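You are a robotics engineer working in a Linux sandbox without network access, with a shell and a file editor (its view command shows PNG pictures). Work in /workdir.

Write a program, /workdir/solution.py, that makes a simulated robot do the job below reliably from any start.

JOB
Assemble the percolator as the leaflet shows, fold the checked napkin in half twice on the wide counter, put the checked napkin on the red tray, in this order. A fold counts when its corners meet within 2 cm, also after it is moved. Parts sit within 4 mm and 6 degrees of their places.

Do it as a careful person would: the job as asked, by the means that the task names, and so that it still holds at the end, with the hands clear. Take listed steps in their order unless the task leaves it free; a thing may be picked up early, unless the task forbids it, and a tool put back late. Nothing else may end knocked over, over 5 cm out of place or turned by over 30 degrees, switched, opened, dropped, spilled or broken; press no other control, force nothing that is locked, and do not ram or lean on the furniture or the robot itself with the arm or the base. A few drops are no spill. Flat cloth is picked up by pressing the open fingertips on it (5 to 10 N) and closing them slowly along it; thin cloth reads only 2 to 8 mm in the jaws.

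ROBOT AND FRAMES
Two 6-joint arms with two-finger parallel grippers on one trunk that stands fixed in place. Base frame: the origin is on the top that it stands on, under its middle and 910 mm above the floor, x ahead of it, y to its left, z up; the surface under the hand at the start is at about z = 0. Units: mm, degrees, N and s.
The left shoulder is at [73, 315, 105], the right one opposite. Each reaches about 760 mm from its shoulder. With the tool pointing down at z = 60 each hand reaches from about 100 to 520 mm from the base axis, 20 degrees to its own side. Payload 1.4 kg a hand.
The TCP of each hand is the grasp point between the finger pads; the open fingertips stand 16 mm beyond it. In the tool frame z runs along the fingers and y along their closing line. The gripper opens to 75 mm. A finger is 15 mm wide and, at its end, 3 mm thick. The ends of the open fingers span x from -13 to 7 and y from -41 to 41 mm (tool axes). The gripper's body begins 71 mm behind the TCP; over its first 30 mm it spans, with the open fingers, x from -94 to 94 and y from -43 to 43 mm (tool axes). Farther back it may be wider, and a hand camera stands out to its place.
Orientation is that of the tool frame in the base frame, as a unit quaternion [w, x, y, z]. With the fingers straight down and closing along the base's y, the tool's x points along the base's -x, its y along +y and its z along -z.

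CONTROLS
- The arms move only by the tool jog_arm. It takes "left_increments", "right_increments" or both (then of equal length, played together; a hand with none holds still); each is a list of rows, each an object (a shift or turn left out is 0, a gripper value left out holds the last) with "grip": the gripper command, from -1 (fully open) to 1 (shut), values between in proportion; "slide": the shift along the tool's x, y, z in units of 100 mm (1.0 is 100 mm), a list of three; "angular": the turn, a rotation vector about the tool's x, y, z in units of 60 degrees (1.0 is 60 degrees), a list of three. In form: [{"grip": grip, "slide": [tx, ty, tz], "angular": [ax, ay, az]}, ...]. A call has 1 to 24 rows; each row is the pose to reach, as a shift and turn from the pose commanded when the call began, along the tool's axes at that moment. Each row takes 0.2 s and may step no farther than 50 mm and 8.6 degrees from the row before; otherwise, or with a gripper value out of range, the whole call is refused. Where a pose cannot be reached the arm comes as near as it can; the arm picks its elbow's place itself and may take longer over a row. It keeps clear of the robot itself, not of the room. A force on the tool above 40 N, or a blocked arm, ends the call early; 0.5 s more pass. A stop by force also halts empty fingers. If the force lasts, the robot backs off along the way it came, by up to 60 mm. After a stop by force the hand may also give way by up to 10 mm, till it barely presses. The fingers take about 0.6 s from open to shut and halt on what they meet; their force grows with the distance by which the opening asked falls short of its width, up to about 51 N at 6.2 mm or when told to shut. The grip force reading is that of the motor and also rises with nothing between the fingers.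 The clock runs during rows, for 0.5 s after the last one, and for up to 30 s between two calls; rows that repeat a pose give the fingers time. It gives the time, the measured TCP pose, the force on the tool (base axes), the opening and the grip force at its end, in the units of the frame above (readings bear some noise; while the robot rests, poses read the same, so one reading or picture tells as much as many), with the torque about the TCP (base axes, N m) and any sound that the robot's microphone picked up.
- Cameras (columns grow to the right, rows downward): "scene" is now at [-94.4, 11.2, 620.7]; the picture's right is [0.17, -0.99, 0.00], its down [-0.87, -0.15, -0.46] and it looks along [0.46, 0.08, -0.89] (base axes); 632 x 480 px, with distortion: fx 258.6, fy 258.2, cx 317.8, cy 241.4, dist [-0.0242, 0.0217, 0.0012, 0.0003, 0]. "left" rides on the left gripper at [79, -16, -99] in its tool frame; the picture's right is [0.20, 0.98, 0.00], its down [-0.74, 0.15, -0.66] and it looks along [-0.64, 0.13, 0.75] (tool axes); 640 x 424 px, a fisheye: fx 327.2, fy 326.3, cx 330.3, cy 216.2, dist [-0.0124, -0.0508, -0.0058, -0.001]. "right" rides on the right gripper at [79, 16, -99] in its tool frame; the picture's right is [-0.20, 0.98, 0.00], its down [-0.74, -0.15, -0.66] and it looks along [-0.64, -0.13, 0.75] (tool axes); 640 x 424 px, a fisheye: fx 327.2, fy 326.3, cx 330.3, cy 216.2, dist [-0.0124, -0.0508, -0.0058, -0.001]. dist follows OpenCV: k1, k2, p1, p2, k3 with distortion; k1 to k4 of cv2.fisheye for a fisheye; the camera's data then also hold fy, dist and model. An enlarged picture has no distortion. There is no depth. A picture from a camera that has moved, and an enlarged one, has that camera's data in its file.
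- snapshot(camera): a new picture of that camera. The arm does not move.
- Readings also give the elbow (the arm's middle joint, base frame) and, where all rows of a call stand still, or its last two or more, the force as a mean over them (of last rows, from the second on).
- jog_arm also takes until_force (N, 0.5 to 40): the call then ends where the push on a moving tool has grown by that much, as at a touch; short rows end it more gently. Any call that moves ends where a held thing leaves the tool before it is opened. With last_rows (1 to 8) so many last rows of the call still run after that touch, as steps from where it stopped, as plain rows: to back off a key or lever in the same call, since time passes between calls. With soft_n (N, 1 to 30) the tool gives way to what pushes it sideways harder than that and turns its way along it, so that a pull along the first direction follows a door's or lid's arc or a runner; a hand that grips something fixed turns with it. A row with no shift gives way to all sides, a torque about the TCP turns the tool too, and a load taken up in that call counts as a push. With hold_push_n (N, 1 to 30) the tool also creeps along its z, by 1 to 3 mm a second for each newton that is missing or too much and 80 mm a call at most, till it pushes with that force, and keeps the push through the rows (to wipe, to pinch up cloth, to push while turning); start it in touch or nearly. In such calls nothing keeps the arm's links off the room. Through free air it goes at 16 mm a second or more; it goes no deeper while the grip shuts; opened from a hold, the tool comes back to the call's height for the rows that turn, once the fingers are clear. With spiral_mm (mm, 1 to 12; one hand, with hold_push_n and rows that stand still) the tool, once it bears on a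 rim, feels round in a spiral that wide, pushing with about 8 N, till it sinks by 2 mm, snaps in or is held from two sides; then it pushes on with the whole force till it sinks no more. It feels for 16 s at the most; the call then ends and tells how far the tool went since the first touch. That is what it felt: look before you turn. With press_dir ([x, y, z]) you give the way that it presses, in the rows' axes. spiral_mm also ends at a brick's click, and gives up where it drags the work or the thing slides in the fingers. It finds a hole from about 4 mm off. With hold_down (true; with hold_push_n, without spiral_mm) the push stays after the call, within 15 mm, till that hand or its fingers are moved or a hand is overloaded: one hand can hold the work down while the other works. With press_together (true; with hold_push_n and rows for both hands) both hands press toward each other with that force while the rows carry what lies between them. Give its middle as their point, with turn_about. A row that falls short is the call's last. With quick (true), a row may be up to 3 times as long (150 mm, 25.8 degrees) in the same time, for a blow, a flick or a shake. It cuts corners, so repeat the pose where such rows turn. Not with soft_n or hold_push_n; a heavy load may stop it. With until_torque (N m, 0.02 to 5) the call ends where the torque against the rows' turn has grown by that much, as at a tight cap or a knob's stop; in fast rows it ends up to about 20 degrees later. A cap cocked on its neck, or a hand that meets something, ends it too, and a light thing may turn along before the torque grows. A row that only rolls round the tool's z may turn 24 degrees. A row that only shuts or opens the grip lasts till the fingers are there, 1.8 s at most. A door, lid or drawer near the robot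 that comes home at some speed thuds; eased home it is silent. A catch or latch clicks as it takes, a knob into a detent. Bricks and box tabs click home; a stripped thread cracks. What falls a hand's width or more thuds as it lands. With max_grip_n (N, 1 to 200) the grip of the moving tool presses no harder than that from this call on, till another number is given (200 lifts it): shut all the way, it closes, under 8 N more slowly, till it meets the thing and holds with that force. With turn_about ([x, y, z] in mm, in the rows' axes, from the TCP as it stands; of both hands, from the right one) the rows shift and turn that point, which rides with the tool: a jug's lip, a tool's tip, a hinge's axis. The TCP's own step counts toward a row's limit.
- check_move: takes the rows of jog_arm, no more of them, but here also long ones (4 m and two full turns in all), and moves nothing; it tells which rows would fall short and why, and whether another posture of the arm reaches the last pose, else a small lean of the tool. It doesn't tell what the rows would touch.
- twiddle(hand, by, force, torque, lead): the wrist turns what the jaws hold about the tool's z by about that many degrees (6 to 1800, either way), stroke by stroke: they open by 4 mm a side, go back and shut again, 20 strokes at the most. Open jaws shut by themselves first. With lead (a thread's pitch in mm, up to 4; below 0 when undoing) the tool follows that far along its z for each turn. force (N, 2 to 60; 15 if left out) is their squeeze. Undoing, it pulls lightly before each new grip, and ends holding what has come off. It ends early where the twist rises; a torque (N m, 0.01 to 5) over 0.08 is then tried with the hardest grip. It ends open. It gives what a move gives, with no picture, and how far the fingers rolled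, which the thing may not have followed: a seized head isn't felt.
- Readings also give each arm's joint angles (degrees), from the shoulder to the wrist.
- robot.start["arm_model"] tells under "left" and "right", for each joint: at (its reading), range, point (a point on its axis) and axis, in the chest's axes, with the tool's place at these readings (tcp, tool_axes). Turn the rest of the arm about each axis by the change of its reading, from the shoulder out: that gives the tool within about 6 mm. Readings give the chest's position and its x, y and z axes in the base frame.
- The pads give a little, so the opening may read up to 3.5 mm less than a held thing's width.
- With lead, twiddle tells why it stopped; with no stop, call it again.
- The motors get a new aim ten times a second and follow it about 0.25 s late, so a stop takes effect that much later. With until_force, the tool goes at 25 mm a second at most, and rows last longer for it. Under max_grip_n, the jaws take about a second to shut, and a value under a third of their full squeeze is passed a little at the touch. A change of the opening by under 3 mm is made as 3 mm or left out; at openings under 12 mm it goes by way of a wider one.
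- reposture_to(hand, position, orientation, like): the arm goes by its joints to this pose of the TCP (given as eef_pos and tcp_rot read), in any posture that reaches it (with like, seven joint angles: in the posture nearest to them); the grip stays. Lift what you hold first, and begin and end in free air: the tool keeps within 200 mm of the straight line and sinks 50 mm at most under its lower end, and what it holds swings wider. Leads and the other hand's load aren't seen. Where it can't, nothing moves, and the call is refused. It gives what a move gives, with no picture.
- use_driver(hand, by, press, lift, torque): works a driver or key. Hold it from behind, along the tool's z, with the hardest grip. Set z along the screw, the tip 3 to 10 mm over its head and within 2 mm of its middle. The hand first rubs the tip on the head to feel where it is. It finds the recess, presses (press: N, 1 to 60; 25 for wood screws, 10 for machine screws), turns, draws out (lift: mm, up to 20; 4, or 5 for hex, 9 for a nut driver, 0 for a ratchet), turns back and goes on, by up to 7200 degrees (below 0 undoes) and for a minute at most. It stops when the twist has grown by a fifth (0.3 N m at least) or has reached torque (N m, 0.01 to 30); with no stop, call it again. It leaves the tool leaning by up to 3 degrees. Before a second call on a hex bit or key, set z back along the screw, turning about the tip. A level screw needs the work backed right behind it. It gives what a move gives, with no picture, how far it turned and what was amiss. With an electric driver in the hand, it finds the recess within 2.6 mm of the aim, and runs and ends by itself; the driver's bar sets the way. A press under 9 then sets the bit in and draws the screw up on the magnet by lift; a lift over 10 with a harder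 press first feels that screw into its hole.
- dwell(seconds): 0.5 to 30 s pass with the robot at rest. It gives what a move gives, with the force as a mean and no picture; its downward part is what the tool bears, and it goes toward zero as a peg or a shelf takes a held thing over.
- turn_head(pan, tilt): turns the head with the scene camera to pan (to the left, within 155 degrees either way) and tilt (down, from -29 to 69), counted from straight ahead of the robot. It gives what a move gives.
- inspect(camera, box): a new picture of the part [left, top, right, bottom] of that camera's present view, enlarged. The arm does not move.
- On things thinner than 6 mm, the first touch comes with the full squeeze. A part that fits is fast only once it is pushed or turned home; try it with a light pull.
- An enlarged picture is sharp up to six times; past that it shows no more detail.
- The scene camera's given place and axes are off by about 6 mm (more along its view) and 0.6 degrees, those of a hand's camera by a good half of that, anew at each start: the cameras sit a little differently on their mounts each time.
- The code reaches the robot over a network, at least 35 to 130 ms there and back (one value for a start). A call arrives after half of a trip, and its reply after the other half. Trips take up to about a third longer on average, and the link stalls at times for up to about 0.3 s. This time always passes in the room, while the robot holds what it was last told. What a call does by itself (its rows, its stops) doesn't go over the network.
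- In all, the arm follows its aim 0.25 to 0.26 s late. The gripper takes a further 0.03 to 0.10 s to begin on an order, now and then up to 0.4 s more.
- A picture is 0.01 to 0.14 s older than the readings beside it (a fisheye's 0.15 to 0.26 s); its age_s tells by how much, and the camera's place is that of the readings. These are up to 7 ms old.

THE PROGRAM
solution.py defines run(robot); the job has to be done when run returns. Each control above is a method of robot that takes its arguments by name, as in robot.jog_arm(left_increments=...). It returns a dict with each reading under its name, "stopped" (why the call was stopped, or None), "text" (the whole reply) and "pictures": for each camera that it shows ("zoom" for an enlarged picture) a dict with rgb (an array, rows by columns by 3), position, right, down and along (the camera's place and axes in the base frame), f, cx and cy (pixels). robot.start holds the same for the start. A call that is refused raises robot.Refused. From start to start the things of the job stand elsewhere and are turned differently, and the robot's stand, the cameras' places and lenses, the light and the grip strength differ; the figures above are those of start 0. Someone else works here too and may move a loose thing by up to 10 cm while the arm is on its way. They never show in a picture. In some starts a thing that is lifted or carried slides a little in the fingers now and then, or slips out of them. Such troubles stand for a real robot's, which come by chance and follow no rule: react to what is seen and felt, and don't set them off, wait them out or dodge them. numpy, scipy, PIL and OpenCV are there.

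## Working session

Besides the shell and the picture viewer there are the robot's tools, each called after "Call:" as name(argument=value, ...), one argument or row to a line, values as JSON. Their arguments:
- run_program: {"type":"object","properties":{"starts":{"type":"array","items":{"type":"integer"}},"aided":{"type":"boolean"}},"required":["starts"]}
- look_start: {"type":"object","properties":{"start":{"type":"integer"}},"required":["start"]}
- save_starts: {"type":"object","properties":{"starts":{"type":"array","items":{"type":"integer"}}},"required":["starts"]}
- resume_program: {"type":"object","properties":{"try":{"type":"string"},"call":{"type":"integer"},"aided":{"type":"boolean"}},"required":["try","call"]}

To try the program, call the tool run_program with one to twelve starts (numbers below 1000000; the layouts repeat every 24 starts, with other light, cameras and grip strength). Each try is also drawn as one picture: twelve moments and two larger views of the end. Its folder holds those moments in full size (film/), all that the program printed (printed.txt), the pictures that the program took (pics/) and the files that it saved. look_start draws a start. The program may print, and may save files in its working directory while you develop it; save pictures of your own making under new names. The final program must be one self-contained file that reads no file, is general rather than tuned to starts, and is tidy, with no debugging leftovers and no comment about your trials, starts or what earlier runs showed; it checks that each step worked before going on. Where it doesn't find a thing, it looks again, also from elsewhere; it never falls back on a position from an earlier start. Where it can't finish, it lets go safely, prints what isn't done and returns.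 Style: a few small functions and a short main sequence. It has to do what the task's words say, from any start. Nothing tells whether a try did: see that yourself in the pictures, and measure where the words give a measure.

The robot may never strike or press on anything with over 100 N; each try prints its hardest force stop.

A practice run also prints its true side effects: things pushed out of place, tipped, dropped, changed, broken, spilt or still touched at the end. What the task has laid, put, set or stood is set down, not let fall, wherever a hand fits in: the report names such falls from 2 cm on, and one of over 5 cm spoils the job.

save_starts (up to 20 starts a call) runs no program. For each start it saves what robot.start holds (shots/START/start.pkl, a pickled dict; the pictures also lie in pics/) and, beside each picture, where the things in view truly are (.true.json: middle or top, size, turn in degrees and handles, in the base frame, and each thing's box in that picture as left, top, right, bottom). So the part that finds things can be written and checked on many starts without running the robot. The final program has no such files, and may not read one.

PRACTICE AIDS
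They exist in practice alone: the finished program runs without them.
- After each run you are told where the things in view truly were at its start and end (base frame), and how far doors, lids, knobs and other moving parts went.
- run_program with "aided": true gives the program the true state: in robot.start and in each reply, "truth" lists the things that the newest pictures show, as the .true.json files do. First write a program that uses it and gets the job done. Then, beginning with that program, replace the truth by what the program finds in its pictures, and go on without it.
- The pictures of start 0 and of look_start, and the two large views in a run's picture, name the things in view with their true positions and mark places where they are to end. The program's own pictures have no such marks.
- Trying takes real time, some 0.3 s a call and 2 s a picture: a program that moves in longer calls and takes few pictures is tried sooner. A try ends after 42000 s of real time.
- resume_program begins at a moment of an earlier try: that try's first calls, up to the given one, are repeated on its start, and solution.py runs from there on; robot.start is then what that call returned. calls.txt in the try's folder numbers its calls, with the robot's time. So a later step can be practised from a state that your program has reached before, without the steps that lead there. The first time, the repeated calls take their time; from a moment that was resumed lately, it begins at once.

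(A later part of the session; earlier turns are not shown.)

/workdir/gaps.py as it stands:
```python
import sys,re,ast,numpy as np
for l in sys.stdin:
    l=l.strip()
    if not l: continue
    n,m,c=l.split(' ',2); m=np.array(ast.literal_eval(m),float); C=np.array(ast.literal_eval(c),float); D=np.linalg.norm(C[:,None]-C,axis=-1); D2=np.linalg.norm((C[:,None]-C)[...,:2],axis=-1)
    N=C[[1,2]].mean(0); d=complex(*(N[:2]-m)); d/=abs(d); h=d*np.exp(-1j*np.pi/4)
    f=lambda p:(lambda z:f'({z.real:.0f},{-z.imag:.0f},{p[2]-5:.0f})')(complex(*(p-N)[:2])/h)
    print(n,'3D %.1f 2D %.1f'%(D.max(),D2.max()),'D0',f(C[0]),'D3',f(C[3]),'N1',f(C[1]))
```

View /workdir/pics/m.png

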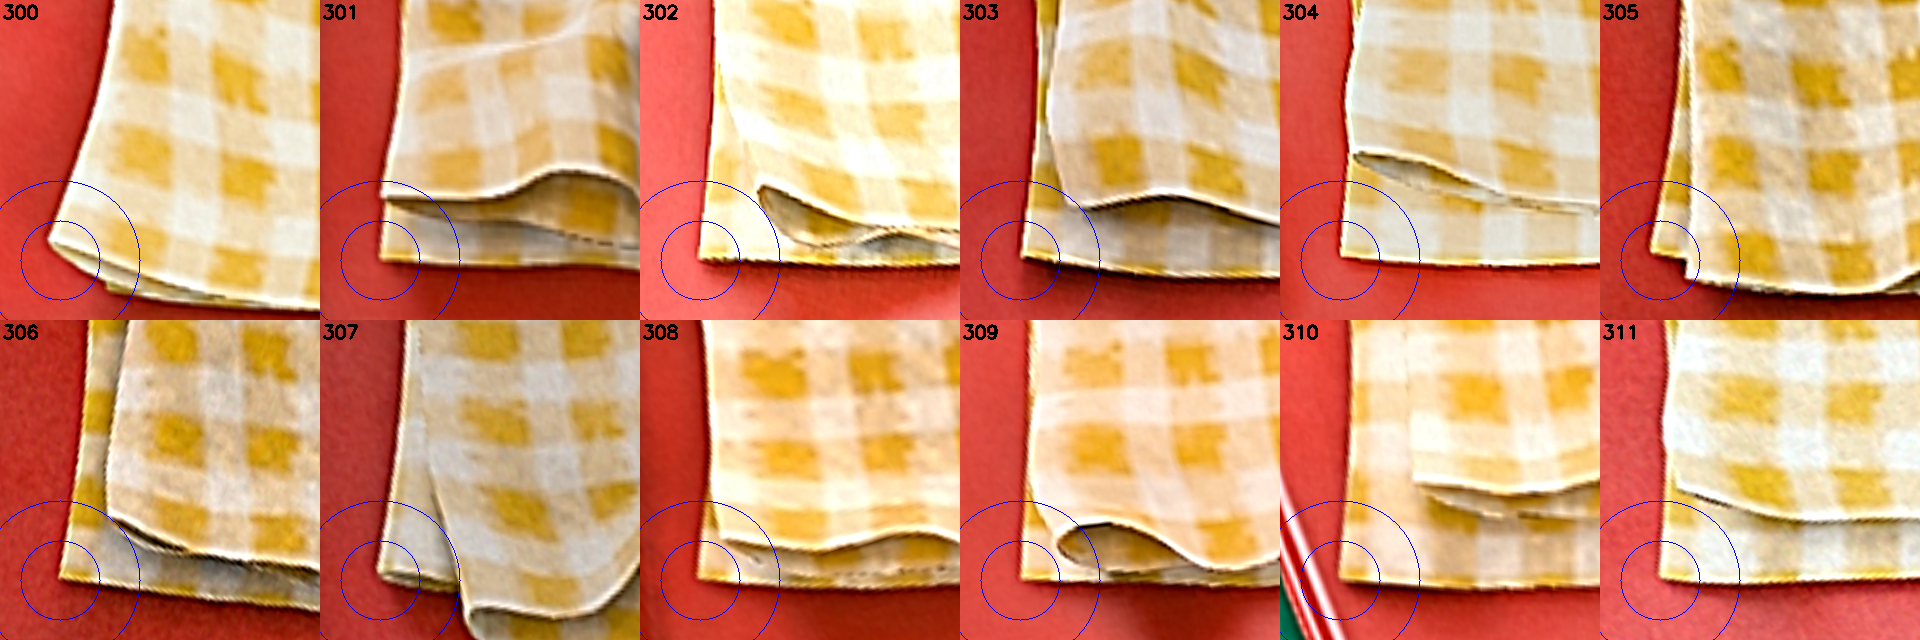

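```bash
cd /workdir && python3 fin.py FHTXZ1Y 275 runs/198_start{300,301,307,310,304}
```

```text
(no output)
```

View /workdir/pics/m.png

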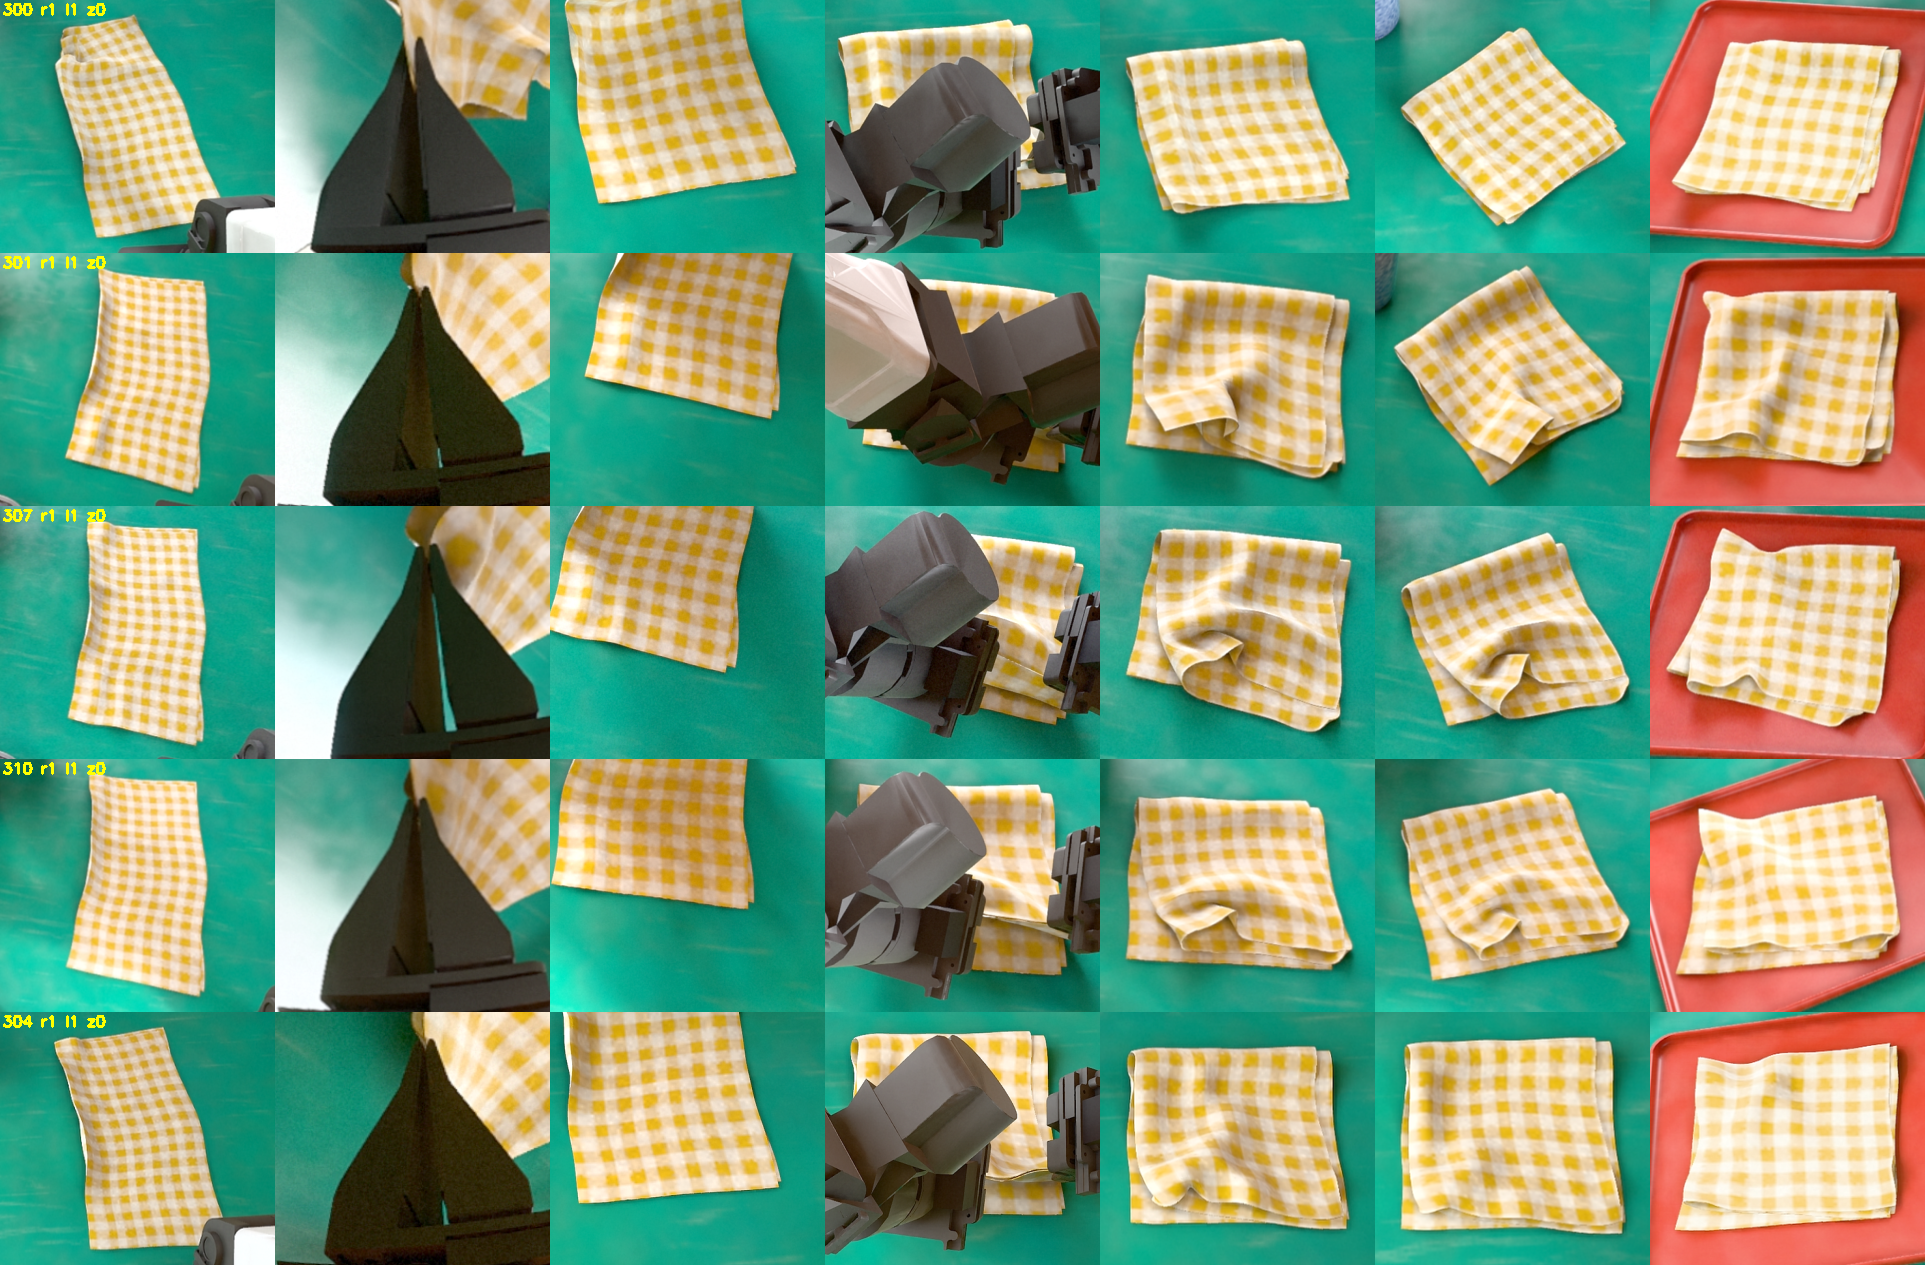

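```bash
cd /workdir && cat dev/src/g_delivery.py dev/src/z_main.py; cat dev/m_k44.py dev/m_k40.py
```

```text
# ---------------------------------------------------------------- the way to the tray

HALF = 90  # half the side of the twice folded napkin
TOW = 108  # from its middle to where it is towed
POSES = np.stack(np.meshgrid(np.arange(100, 500, 10), np.arange(-300, 300, 10), np.arange(-30, 140, 6), indexing='ij'), -1)
STEPS = lattice(*[(-1, 0, 1)] * 3).astype(int)


def tightness(room):
    return 1 + (np.maximum(25 - room, 0) / 8) ** 2


def towed(poses, goal, share):
    """Where the napkin gets to from these poses (x, y, heading) on that share of a straight tow by its closed corner."""
    diagonal = np.exp(1j * np.radians(poses[..., 2] + 45))
    grip = poses[..., 0] + 1j * poses[..., 1] + TOW * diagonal
    way = np.exp(1j * np.angle(complex(*goal[:2]) - grip))
    length = share * (np.abs(complex(*goal[:2]) - grip) + TOW)
    skew = np.angle(diagonal / way)
    turn = 2 * np.arctan(np.tan(skew / 2) * np.exp(-length / 145)) - skew
    middle = grip + way * length - TOW * diagonal * np.exp(1j * turn)
    return np.stack([middle.real, middle.imag, poses[..., 2] + np.degrees(turn)], -1)


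def tow_cost(poses, tray, posts, base):
    """How bad it is to tow the napkin from these poses on to the tray."""
    path = np.array([towed(poses, tray[:3, 3], share) for share in np.linspace(0, 1, 10)])
    change, cramped = path[-1] - poses, 0
    for angle in np.radians([poses[..., 2] + 30, poses[..., 2] + 60]):
        finger = poses * FLAT + 115 * np.stack([np.cos(angle), np.sin(angle), 0 * angle], -1)
        cramped += np.maximum(185 - norm(finger - base), 0) + np.maximum(22 - off_tray(tray, finger), 0)
    effort = np.mean(tightness(oblong_room(path, (HALF, HALF), posts) + 10), 0)
    return effort * norm(change * FLAT) / 5 + (change[..., 2] / 8) ** 2 + (change[..., 2] / 18) ** 4 + 5 * cramped


def plan_lane(pose, tray, posts, base):
    """The poses (x, y, heading) through which the napkin slides to where it is best towed on to the tray."""
    square = lattice(*[np.linspace(-TRAY_HALF, TRAY_HALF, 9)] * 2, [0])
    rim = [(p, -10, 0) for p in apply(tray, square[np.abs(square).max(1) == TRAY_HALF])]
    costs, stop = tightness(oblong_room(POSES, (HALF, HALF), posts + rim)), tow_cost(POSES, tray, posts, base)
    to_go, lengths = stop, 0.5 * norm(STEPS)
    for _ in range(90):
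        to_go = np.minimum(stop, costs + grey_erosion(to_go, structure=-lengths.reshape(3, 3, 3), mode='nearest'))
    index, path = np.unravel_index(norm(POSES - pose).argmin(), stop.shape), [pose]
    while to_go[index] < stop[index] - 4 * (len(path) == 1):
        options = np.clip(index + STEPS, 0, np.array(stop.shape) - 1)
        index = tuple(options[np.argmin(to_go[tuple(options.T)] + lengths)])
        path.append(POSES[index])
    return uniform_filter1d(np.array(path + path[-1:] * 2, float), 5, axis=0, mode='nearest') if path[1:] else []


class Delivery:
    """Takes the folded napkin to the tray. It stays lying all the way, as its layers would slip if it hung."""

    def __init__(self, napkin):
        self.rig, self.napkin = napkin.rig, napkin
        self.heading, self.tray = 0, None  # the way that the second crease faces

    def follow(self, path):
        """Find the napkin after a move through these poses, and which of its sides is the second crease."""
        poses = np.array([self.pose, *path])[::-1]
        self.napkin.look(poses[0] * FLAT)
        distances = norm(poses * FLAT - self.napkin.middle)
        expected = poses[np.argmax(distances < distances.min() + 30), 2]
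        self.heading = expected + (heading(self.napkin.forward) - expected + 45) % 90 - 45

    @property
    def pose(self):
        return at_height(self.napkin.middle, self.heading)

    @property
    def tip(self):
        """The place of the closed corner, which stands about 10 mm high."""
        shown, eye = outermost(self.napkin.rim, towards(self.heading + 45)), self.rig.lens.eye
        return shown + (eye - shown) * FLAT * 10 / eye[2]

    def motions(self, poses):
        """The motions that take the napkin from where it lies to these poses (x, y, heading)."""
        return [motion(self.napkin.middle, change * FLAT, change[2]) for change in poses - self.pose]

    def stage(self):
        """Slide the napkin round the pot, till it lies before the tray."""
        rig, napkin = self.rig, self.napkin
        posts = [*napkin.barriers, leaflet(rig, napkin.posts[0][0])]
        for _ in range(10):
            pose = self.pose
            path = plan_lane(pose, self.tray, posts, rig.left.base)
            if len(path) < 5:
                return
            arm = rig.right if pose[1] < -120 else rig.left
            reach = np.maximum(norm((path - pose) * FLAT) / 170, (path[:, 1] + 170) / 100 * (arm is rig.right))
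            path = path[np.maximum.accumulate(reach) < 1]
            say('lane', pose.round(), path[-1].round(), oblong_room(path, (HALF, HALF), posts).min())  # dbg
            napkin.slide(arm, napkin.middle, self.motions(path))
            self.follow(path)
        raise Trouble('the napkin does not get to the tray')

    def tow(self):
        """Squeeze the tip of the closed corner, where all layers hang together, and draw the napkin over the tray's rim."""
        rig, napkin, arm, way = self.rig, self.napkin, self.rig.left, towards(self.heading + 45)
        tip = at_height(self.tip, TRAY_FLOOR * (off_tray(self.tray, self.tip) < 0))
        path = [towed(self.pose, self.tray[:3, 3], share) for share in np.linspace(0.1, 1, 10)]
        motions = self.motions(path)
        keep(rig)  # dbg
        napkin.approach(arm, tip - way * 9, heading(way) + np.array([0, 180]), [shift(M, UP * 30) for M in motions[::3]], 54, 3)
        close(arm, 'g')  # dbg
        with suppress(Trouble):
            rows = [jog_row(np.eye(4), width) for width in range(52, 12, -4)]
            rig.jog({arm: rows}, hold_push_n=1, press_dir=downward(arm))
        rig.jaws(arm, 11, 6, 0, 0, 0)
        say('squeezed', arm.width); close(arm, 'g')  # dbg
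        if arm.width < 1:
            raise Trouble('the fingers catch no cloth')
        held = arm.pose
        rig.go({arm: shift(held, UP * 40)}, step=10)
        rig.go({arm: [arm.raised(M @ held, 32) for M in motions]}, step=8)
        rig.go({arm: arm.raised(motions[-1] @ held, TRAY_FLOOR + 8)}, step=8)
        close(arm, 'g')  # dbg
        rig.jaws(arm, 20, 40, 54)
        rig.rise(arm, 200)
        self.follow(path)

    def tidy(self):
        """Slide the napkin clear of the tray's rim."""
        napkin = self.napkin
        for _ in range(3):
            say('tidy', off_tray(self.tray, napkin.rim).max())  # dbg
            if off_tray(self.tray, napkin.rim).max() < -9:
                return
            goal = at_height(self.tray[:3, 3], self.heading + (heading(self.tray[:3, 0]) - self.heading + 45) % 90 - 45)
            path = np.linspace(self.pose, goal, 6)[1:]
            napkin.slide(self.rig.left, at_height(napkin.middle, TRAY_FLOOR), self.motions(path))
            self.follow(path)

    def run(self):
        napkin = self.napkin
        napkin.survey(napkin.middle)
        self.follow([])
        pic(napkin, 'z'); keep(self.rig)  # dbg
        self.tray = find_tray(self.rig.scene((110, 620), (90, 640), (0, 20)))
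        if off_tray(self.tray, self.tip) > -35 and off_tray(self.tray, napkin.middle) > 0:
            self.stage()
        if off_tray(self.tray, napkin.middle) > -60:
            self.tow()
        self.tidy()
        pic(napkin, 'y')  # dbg
        if napkin.folds < 2 or off_tray(self.tray, napkin.rim).max() > 0:
            raise Trouble('the napkin does not lie folded on the tray')


# ---------------------------------------------------------------- the job

def run(robot):
    rig = Rig(robot)
    rig = resume(robot) if robot.start['t'] > 1 else Rig(Log(robot))  # dbg
    assembly, napkin = Assembly(rig), Napkin(rig)
    folding, delivery = Folding(napkin), Delivery(napkin)
    steps = [('assemble the percolator', assembly.run),
             ('fold the napkin', lambda: attempt(folding.fold, 1, tries=4)),
             ('fold it again', lambda: attempt(folding.fold, 2, tries=4)),
             ('put it on the tray', lambda: attempt(delivery.run, tries=5))]
    steps = steps[robot.start['t'] > 1:]  # dbg
    try:
        while steps:
            steps[0][1]()
            steps.pop(0)
    except Trouble as trouble:
        QUIET[0] = 0; say('FAILED', trouble, *LOG)  # dbg
        print(f'Stopping, as {trouble}. Not done: {", ".join(name for name, _ in steps)}.')
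        for way_out in (assembly.put_back, rig.withdraw, rig.park):
            with suppress(Trouble):
                way_out()
def run(robot):
    rig = resume(robot); napkin = Napkin(rig); napkin.corners, napkin.C, napkin.posts, first, g = pickle.load(open(f'/workdir/dev/held_{start_no()}.pkl', 'rb')); FIRST.update(first)
    rig.on_cloth = True; F = Flip(Folding(napkin), dict(zip(rig.arms[::-1], g)), 6); F.forward = rig.more[1]
    F.corner = (rig.right.tip - F.forward * 20 - np.cross(UP, F.forward) * 14) * FLAT
    try: F.look(35); F.let_go(rig.left); F.smooth(); F.let_go(rig.right); rig.go(F.folding.route({arm: arm.tip for arm in F.grips}, F.forward, F.stances, [(30, 120, 45)]), step=15); napkin.look(); pic(napkin, 'z')
    except Trouble as t: say('FAILED', t, *LOG)


def run(robot):
    global LID
    if robot.start['t'] > 1: rig = resume(robot); napkin = Napkin(rig)
    else: rig, napkin = setup(robot)
    LID = POT
    rig.on_cloth = True; F = Folding(napkin)
    try:
        attempt(F.fold, 1, tries=3); attempt(F.fold, 2, tries=1); pic(napkin, 'z')
        keep(rig)
    except Trouble as t: say('FAILED', t)
```

```bash
cd /workdir && cat replay.py | head -60; sed -n '400,404p' runs/198_start301/calls.txt | cut -c1-300; ls runs/198_start301/pics | tail -42 | grep png | tr '\n' ' '; cat runs/198_start301/pics/$(ls runs/198_start301/pics | grep right.json | tail -1) | tr -d ' \n' | cut -c1-600; echo; python3 gaps.py < ends/186.txt
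```

```text
"""Offline views of a dev run's flip: R=load('runs/176_start174') -> rig, view(name)"""
import pickle,json,glob,os,re,cv2,numpy as np,types
S=types.ModuleType('S'); exec(open('/workdir/solution.py').read(),S.__dict__); S.say=lambda *a:None
def load(d):
    n=int(d.split('start')[-1]); _,start=pickle.load(open(f'dev/cal_{n}.pkl','rb'))
    L=open(d+'/out.txt').read().split('\n'); call=int([l for l in L if l.startswith('down')][-1].split('#')[-1])
    calls=[l.split() for l in open(d+'/calls.txt') if l[0].isdigit()]; t=float([c for c in calls if int(c[0])==call][0][1])
    f=min(glob.glob(f'dev/st/{n}_*.pkl'),key=lambda f:abs(float(f[:-4].split('_')[-1])-t)); cal,more=pickle.load(open(f,'rb'))
    rig=S.Rig(types.SimpleNamespace(start=start))
    for a,c in zip(rig.arms,cal): a.offsets,a.bias,a.mount,a.cov=c
    pics=sorted(p[:-5] for p in glob.glob(d+'/pics/*.json')); shots=[int(c[0]) for c in calls if c[3] in('snapshot','inspect')]
    pics=dict(zip(shots[::-1],pics[::-1]))
    def view(k):
        p=pics[k]; pic=json.load(open(p+'.json')); pic['rgb']=cv2.imread(p+'.png')[...,::-1]; v=S.View(pic)
        arm=rig.right if p.endswith('right') else rig.left if p.endswith('left') else None
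        if arm:
            arm.read=v.pose@S.inv(arm.camera); arm.q=arm.invert(arm.read,arm.solve(arm.read)[0])[0]; arm.width=2.5
            v.pose=arm.pose@S.shift(arm.camera,arm.mount)
            for s in(-1,1): v.hide(S.apply(arm.pose,(S.FINGER+[0,1.2,0])*[1,s,1]))
        return v
    return rig,view,[s for s in shots if s<=call],more[1],L
400 508.1 s jog_arm
401 509.5 s jog_arm
402 511.9 s jog_arm
403 515.6 s jog_arm
404 515.7 s inspect
378_zoom.png 379_zoom.png 380_zoom.png 381_zoom.png 384_right.png 416_zoom.png 419_left.png 448_zoom.png 452_left.png 462_zoom.png 463_zoom.png 464_zoom.png 465_zoom.png 466_zoom.png 467_zoom.png 470_left.png 492_zoom.png 495_left.png 527_zoom.png 531_left.png 546_zoom.png {"position":[345.8,-257.2,229.4],"right":[-0.9971,0.0453,-0.0616],"down":[-0.007,0.7482,0.6635],"along":[0.0761,0.6619,-0.7456],"f":327.2,"cx":330.3,"cy":216.2,"fy":326.3,"dist":[-0.0124,-0.0508,-0.0058,-0.001],"model":"fisheye","age_s":0.23}

288 3D 10.2 2D 10.0 D0 (0,-8,1) D3 (9,-3,2) N1 (-1,-2,0)
289 3D 16.1 2D 7.8 D0 (-2,-2,16) D3 (-4,-3,12) N1 (-3,-0,0)
290 3D 15.4 2D 10.8 D0 (-4,-3,3) D3 (-1,-7,11) N1 (-4,-3,0)
291 3D 15.4 2D 11.4 D0 (-5,-3,2) D3 (-1,-5,11) N1 (-4,-4,0)
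292 3D 16.2 2D 16.1 D0 (5,-11,9) D3 (9,4,11) N1 (-1,-0,0)
293 3D 30.5 2D 28.8 D0 (8,1,6) D3 (14,18,10) N1 (-4,-5,0)
294 3D 16.6 2D 15.0 D0 (-8,-8,7) D3 (-2,-1,9) N1 (-2,-2,0)
295 3D 25.0 2D 25.0 D0 (-22,-4,2) D3 (-12,-0,12) N1 (-3,0,0)
296 3D 16.0 2D 12.5 D0 (2,-1,8) D3 (6,7,10) N1 (-3,-1,0)
297 3D 14.2 2D 11.0 D0 (5,1,1) D3 (7,0,9) N1 (-4,-3,0)
298 3D 17.2 2D 17.2 D0 (-9,-11,0) D3 (-3,-9,0) N1 (-3,-2,0)
299 3D 12.0 2D 10.4 D0 (1,-7,6) D3 (3,-2,6) N1 (-3,-4,0)
```

```bash
cd /workdir && cat dev/src/e_cloth_vision.py
```

```text
# ---------------------------------------------------------------- seeing the napkin

Layers = namedtuple('Layers', 'grid shown cloth counter checks')


def disk(radius):
    return cv2.getStructuringElement(cv2.MORPH_ELLIPSE, (2 * round(radius) + 1,) * 2)


def layers(view, grid):
    """On a level grid: where anything shows, the checked cloth and the green counter, and the checks' contrast."""
    res = grid[1, 0, 0] - grid[0, 0, 0]
    image = view.top_down(grid)
    seen = np.isfinite(image).all(-1)
    r, g, b = np.moveaxis(np.nan_to_num(image) + 4, -1, 0)
    glare, yellow = np.clip((g - 120) / 80, 0, 1), (g - b) / (g + b)
    counter = (r < (0.75 + 0.2 * glare) * g) & (b < 1.1 * g) & seen
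    dots = (yellow > 0.2 - 0.09 * glare ** 2) & (r > 0.9 * g) & (r < 1.8 * g) & (g > 50) & seen
    level = blur(g * dots, 20 / res) / (blur(dots, 20 / res) + 1e-6)
    cloth = (cv2.dilate(dots.astype(np.uint8), disk(12 / res)) > 0) & ~counter & (g > 0.7 * level) & (b < 1.2 * g)
    share = blur(cloth, 12 / res) + 1e-6
    checks = (yellow - blur(yellow * cloth, 12 / res) / share) * cloth
    return Layers(grid, seen, cloth, counter, checks / np.sqrt(blur(checks ** 2, 12 / res) / share + 1e-3))


COUNTER = plane((60, -540), (660, 100), 1, 2)


def overview(rig, grid):
    """The layers as the scene camera shows them, with the hands out of its way."""
    rig.park()
    view = rig.scene(grid[[0, -1], 0, 0], grid[0, [0, -1], 1])
    cv2.imwrite(f's{rig.robot.n:03d}_look.jpg', cv2.resize(view.rgb[..., ::-1].astype(np.uint8), (632, 480)))  # dbg
    return layers(view, grid)


def calibrate(arm, reference, sigma=0.5):
    """Match the hand camera's picture of the napkin to the scene camera's, and learn the arm's errors from it."""
    view, move = arm.look(), np.zeros(6)
    start, H = view.pose, arm.sensitivity(view.eye)
    prior = np.linalg.inv(H @ (arm.cov + DRIFT) @ H.T + np.diag([1, 1, 1, .005, .005, .005]) ** 2)
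    for scale in np.repeat((7, 4, 2, 1), 5):
        seen, rays = layers(view, reference.grid), reference.grid - view.eye
        known, both = (seen.cloth | seen.counter) & (reference.cloth | reference.counter), seen.cloth & reference.cloth
        terms = [(3 * seen.cloth, 3 * reference.cloth, known), (seen.checks, reference.checks, both)]
        A, b = prior.copy(), -prior @ move
        for mine, theirs, mask in terms[:2 if scale <= 2 else 1]:
            mine, theirs = (blur(image * mask, scale) / (blur(mask, scale) + 1e-3) for image in (mine, theirs))
            (gx, gy), error, d = np.array(np.gradient((mine + theirs) / 2, 2))[:, mask], (mine - theirs)[mask], rays[mask]
            slope = np.c_[gx, gy, -(gx * d[:, 0] + gy * d[:, 1]) / d[:, 2]]
            J = np.c_[slope, np.cross(d, slope)]
            weighted = J.T * 0.5 / scale ** 2 / ((norm(d) / 200) ** 2 + 0.5) / (1 + (error / 0.7) ** 2)
            A, b = A + weighted @ J, b + weighted @ error
        move = move + np.linalg.solve(A, b)
        view.pose = nudge(start, move)
    match = np.corrcoef(seen.checks[both], reference.checks[both])[0, 1] if both.sum() > 200 else 0
    fits = match > 0 and match + 2 * np.mean((seen.cloth == reference.cloth)[known]) > 2.05
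    if not fits or match < .6: say('cal', arm.side[0], (move * [1, 1, 1, 57, 57, 57]).round(), match, np.mean((seen.cloth == reference.cloth)[known]))  # dbg
    if fits:
        arm.learn(start[:3, 3], move, np.array([1, 1, 1, .01, .01, .01]) * sigma)
    return fits


def warm_up(rig):
    """Learn the left arm's errors from two looks at the napkin."""
    arm = rig.left
    for hand in rig.arms:
        rig.rise(hand, 200)
    reference = overview(rig, COUNTER)
    poses = [tips_at(p, arm.bearing(p) + roll, 10) for p, roll in (([300, -60, 0], 15), ([330, -20, 0], -15))]
    rig.go({arm: arm.swing(arm.raised(poses[0], 260))}, width=75)
    for T in poses:
        rig.go({arm: arm.raised(T, 170)})
        if not arm.mount.any():
            arm.find_mount()
        calibrate(arm, reference)
    rig.rise(arm, 250)


def silhouette(seen, share=1.0):
    """The points on the rim of the largest piece of cloth, and of those that have at least that share of its area."""
    mask = cv2.morphologyEx(seen.cloth.astype(np.uint8), cv2.MORPH_OPEN, disk(1))
    rims = cv2.findContours(mask, cv2.RETR_EXTERNAL, cv2.CHAIN_APPROX_NONE)[0]
    largest = max(map(cv2.contourArea, rims), default=0)
    if largest < 800:
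        raise Trouble('the napkin is not in sight')
    rim = np.vstack([rim for rim in rims if cv2.contourArea(rim) >= share * largest])
    return seen.grid[rim[:, 0, 1], rim[:, 0, 0]] * FLAT


def outermost(rim, way):
    """The corner of the rim that points that way."""
    reach = rim @ way
    return rim[reach > reach.max() - 2].mean(0) + 2 * way


def stands_free(seen, corner, way):
    """Whether the counter shows beyond the corner, so that it is not where something hides the cloth."""
    near = norm(seen.grid - corner - way * 4) < 10
    return np.mean(seen.counter[near]) > 0.5 and np.mean((seen.counter | seen.cloth)[near]) > 0.85


def corners_of(seen, rim):
    """The near left, near right, far right and far left corner of an oblong rim; a hidden one follows from the others."""
    box = cv2.boxPoints(cv2.minAreaRect(rim[:, :2].astype(np.float32)))
    ways = [towards((heading(box[1] - box[0]) + 45) % 90 + angle) for angle in (90, 180, 270, 0)]
    corners = np.array([outermost(rim, way) for way in ways])
    missing = [corners[i - 1] + corners[i - 3] - corners[i - 2] - corners[i] for i in range(4)]
    gains = [0 if stands_free(seen, corner, way) else rest @ way for corner, rest, way in zip(corners, missing, ways)]
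    if max(gains) > 3:
        corners[np.argmax(gains)] += missing[np.argmax(gains)]
    return corners


def corner_seen(arm, near, way, within):
    """Where the hand's camera shows the corner that is expected near that place, and at its height."""
    seen = layers(arm.look(), plane(near - 70, near + 70, near[2] + 1, 0.5))
    corner = outermost(silhouette(seen, 0.1), way) + UP * near[2]
    if norm(corner - near) > within or np.mean((seen.shown & ~seen.cloth)[norm(seen.grid - corner - way * 4) < 8]) < 0.5:
        raise Trouble('the napkin is not where it was seen')
    return corner


MAST = np.array([40.0, 0.0, 0.0])


def counter_end(rig, grid):
    """The point along the grid's rows at which something stands on the green counter."""
    view = rig.scene(*grid[[0, -1], [0, -1], :2].T)
    red, green, _ = np.moveaxis(np.nan_to_num(view.top_down(grid)), -1, 0)
    level = np.log(blur(np.maximum(green - red, 0), 1) + 8)
    return grid[:, 3 + np.clip(level[:, :-6] - level[:, 6:], 0, 1).mean(0).argmax()].mean(0)


def leaflet(rig, pot):
    """A post so wide that it stands for the foot of the leaflet behind the pot."""
    foot = counter_end(rig, plane((490, pot[1] + 80), (720, pot[1] + 160), 0, 2).swapaxes(0, 1))
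    return foot + [5000, 0, 0], 5000, 0


def obstacles(rig):
    """Posts (place, radius, top) that stand for the pot, its knob, handle and spout, the mast, the microwave and its handle."""
    pot, view = find_pot(rig, LID)
    ways = circle([0, 0, 0], 1, 72)
    ring = view.top_down(np.array([pot + r * ways + UP * z for r, z in ((55, 100), (65, 100), (75, 95), (75, 80))])) + 4
    black = (ring.max(-1) < 0.6 * np.nanmedian(ring.max(-1))) & (ring[..., 0] > 0.5 * ring[..., 1])
    handle = ways[np.argmax(black.mean(0) + 0.2 * ways @ unit(pot - view.eye))]
    front = counter_end(rig, plane((200, -700), (600, -350), 0, 2)[:, ::-1])[1]
    return [(pot, 44, 118), (pot, 10, 150), (pot + 65 * handle, 15, 110), (pot - 50 * handle, 10, 118),
            (MAST, 30, 600), (np.array([330, front - 5000, 0]), 5000, 300), (np.array([295, front - 20, 0]), 70, 300)]
```

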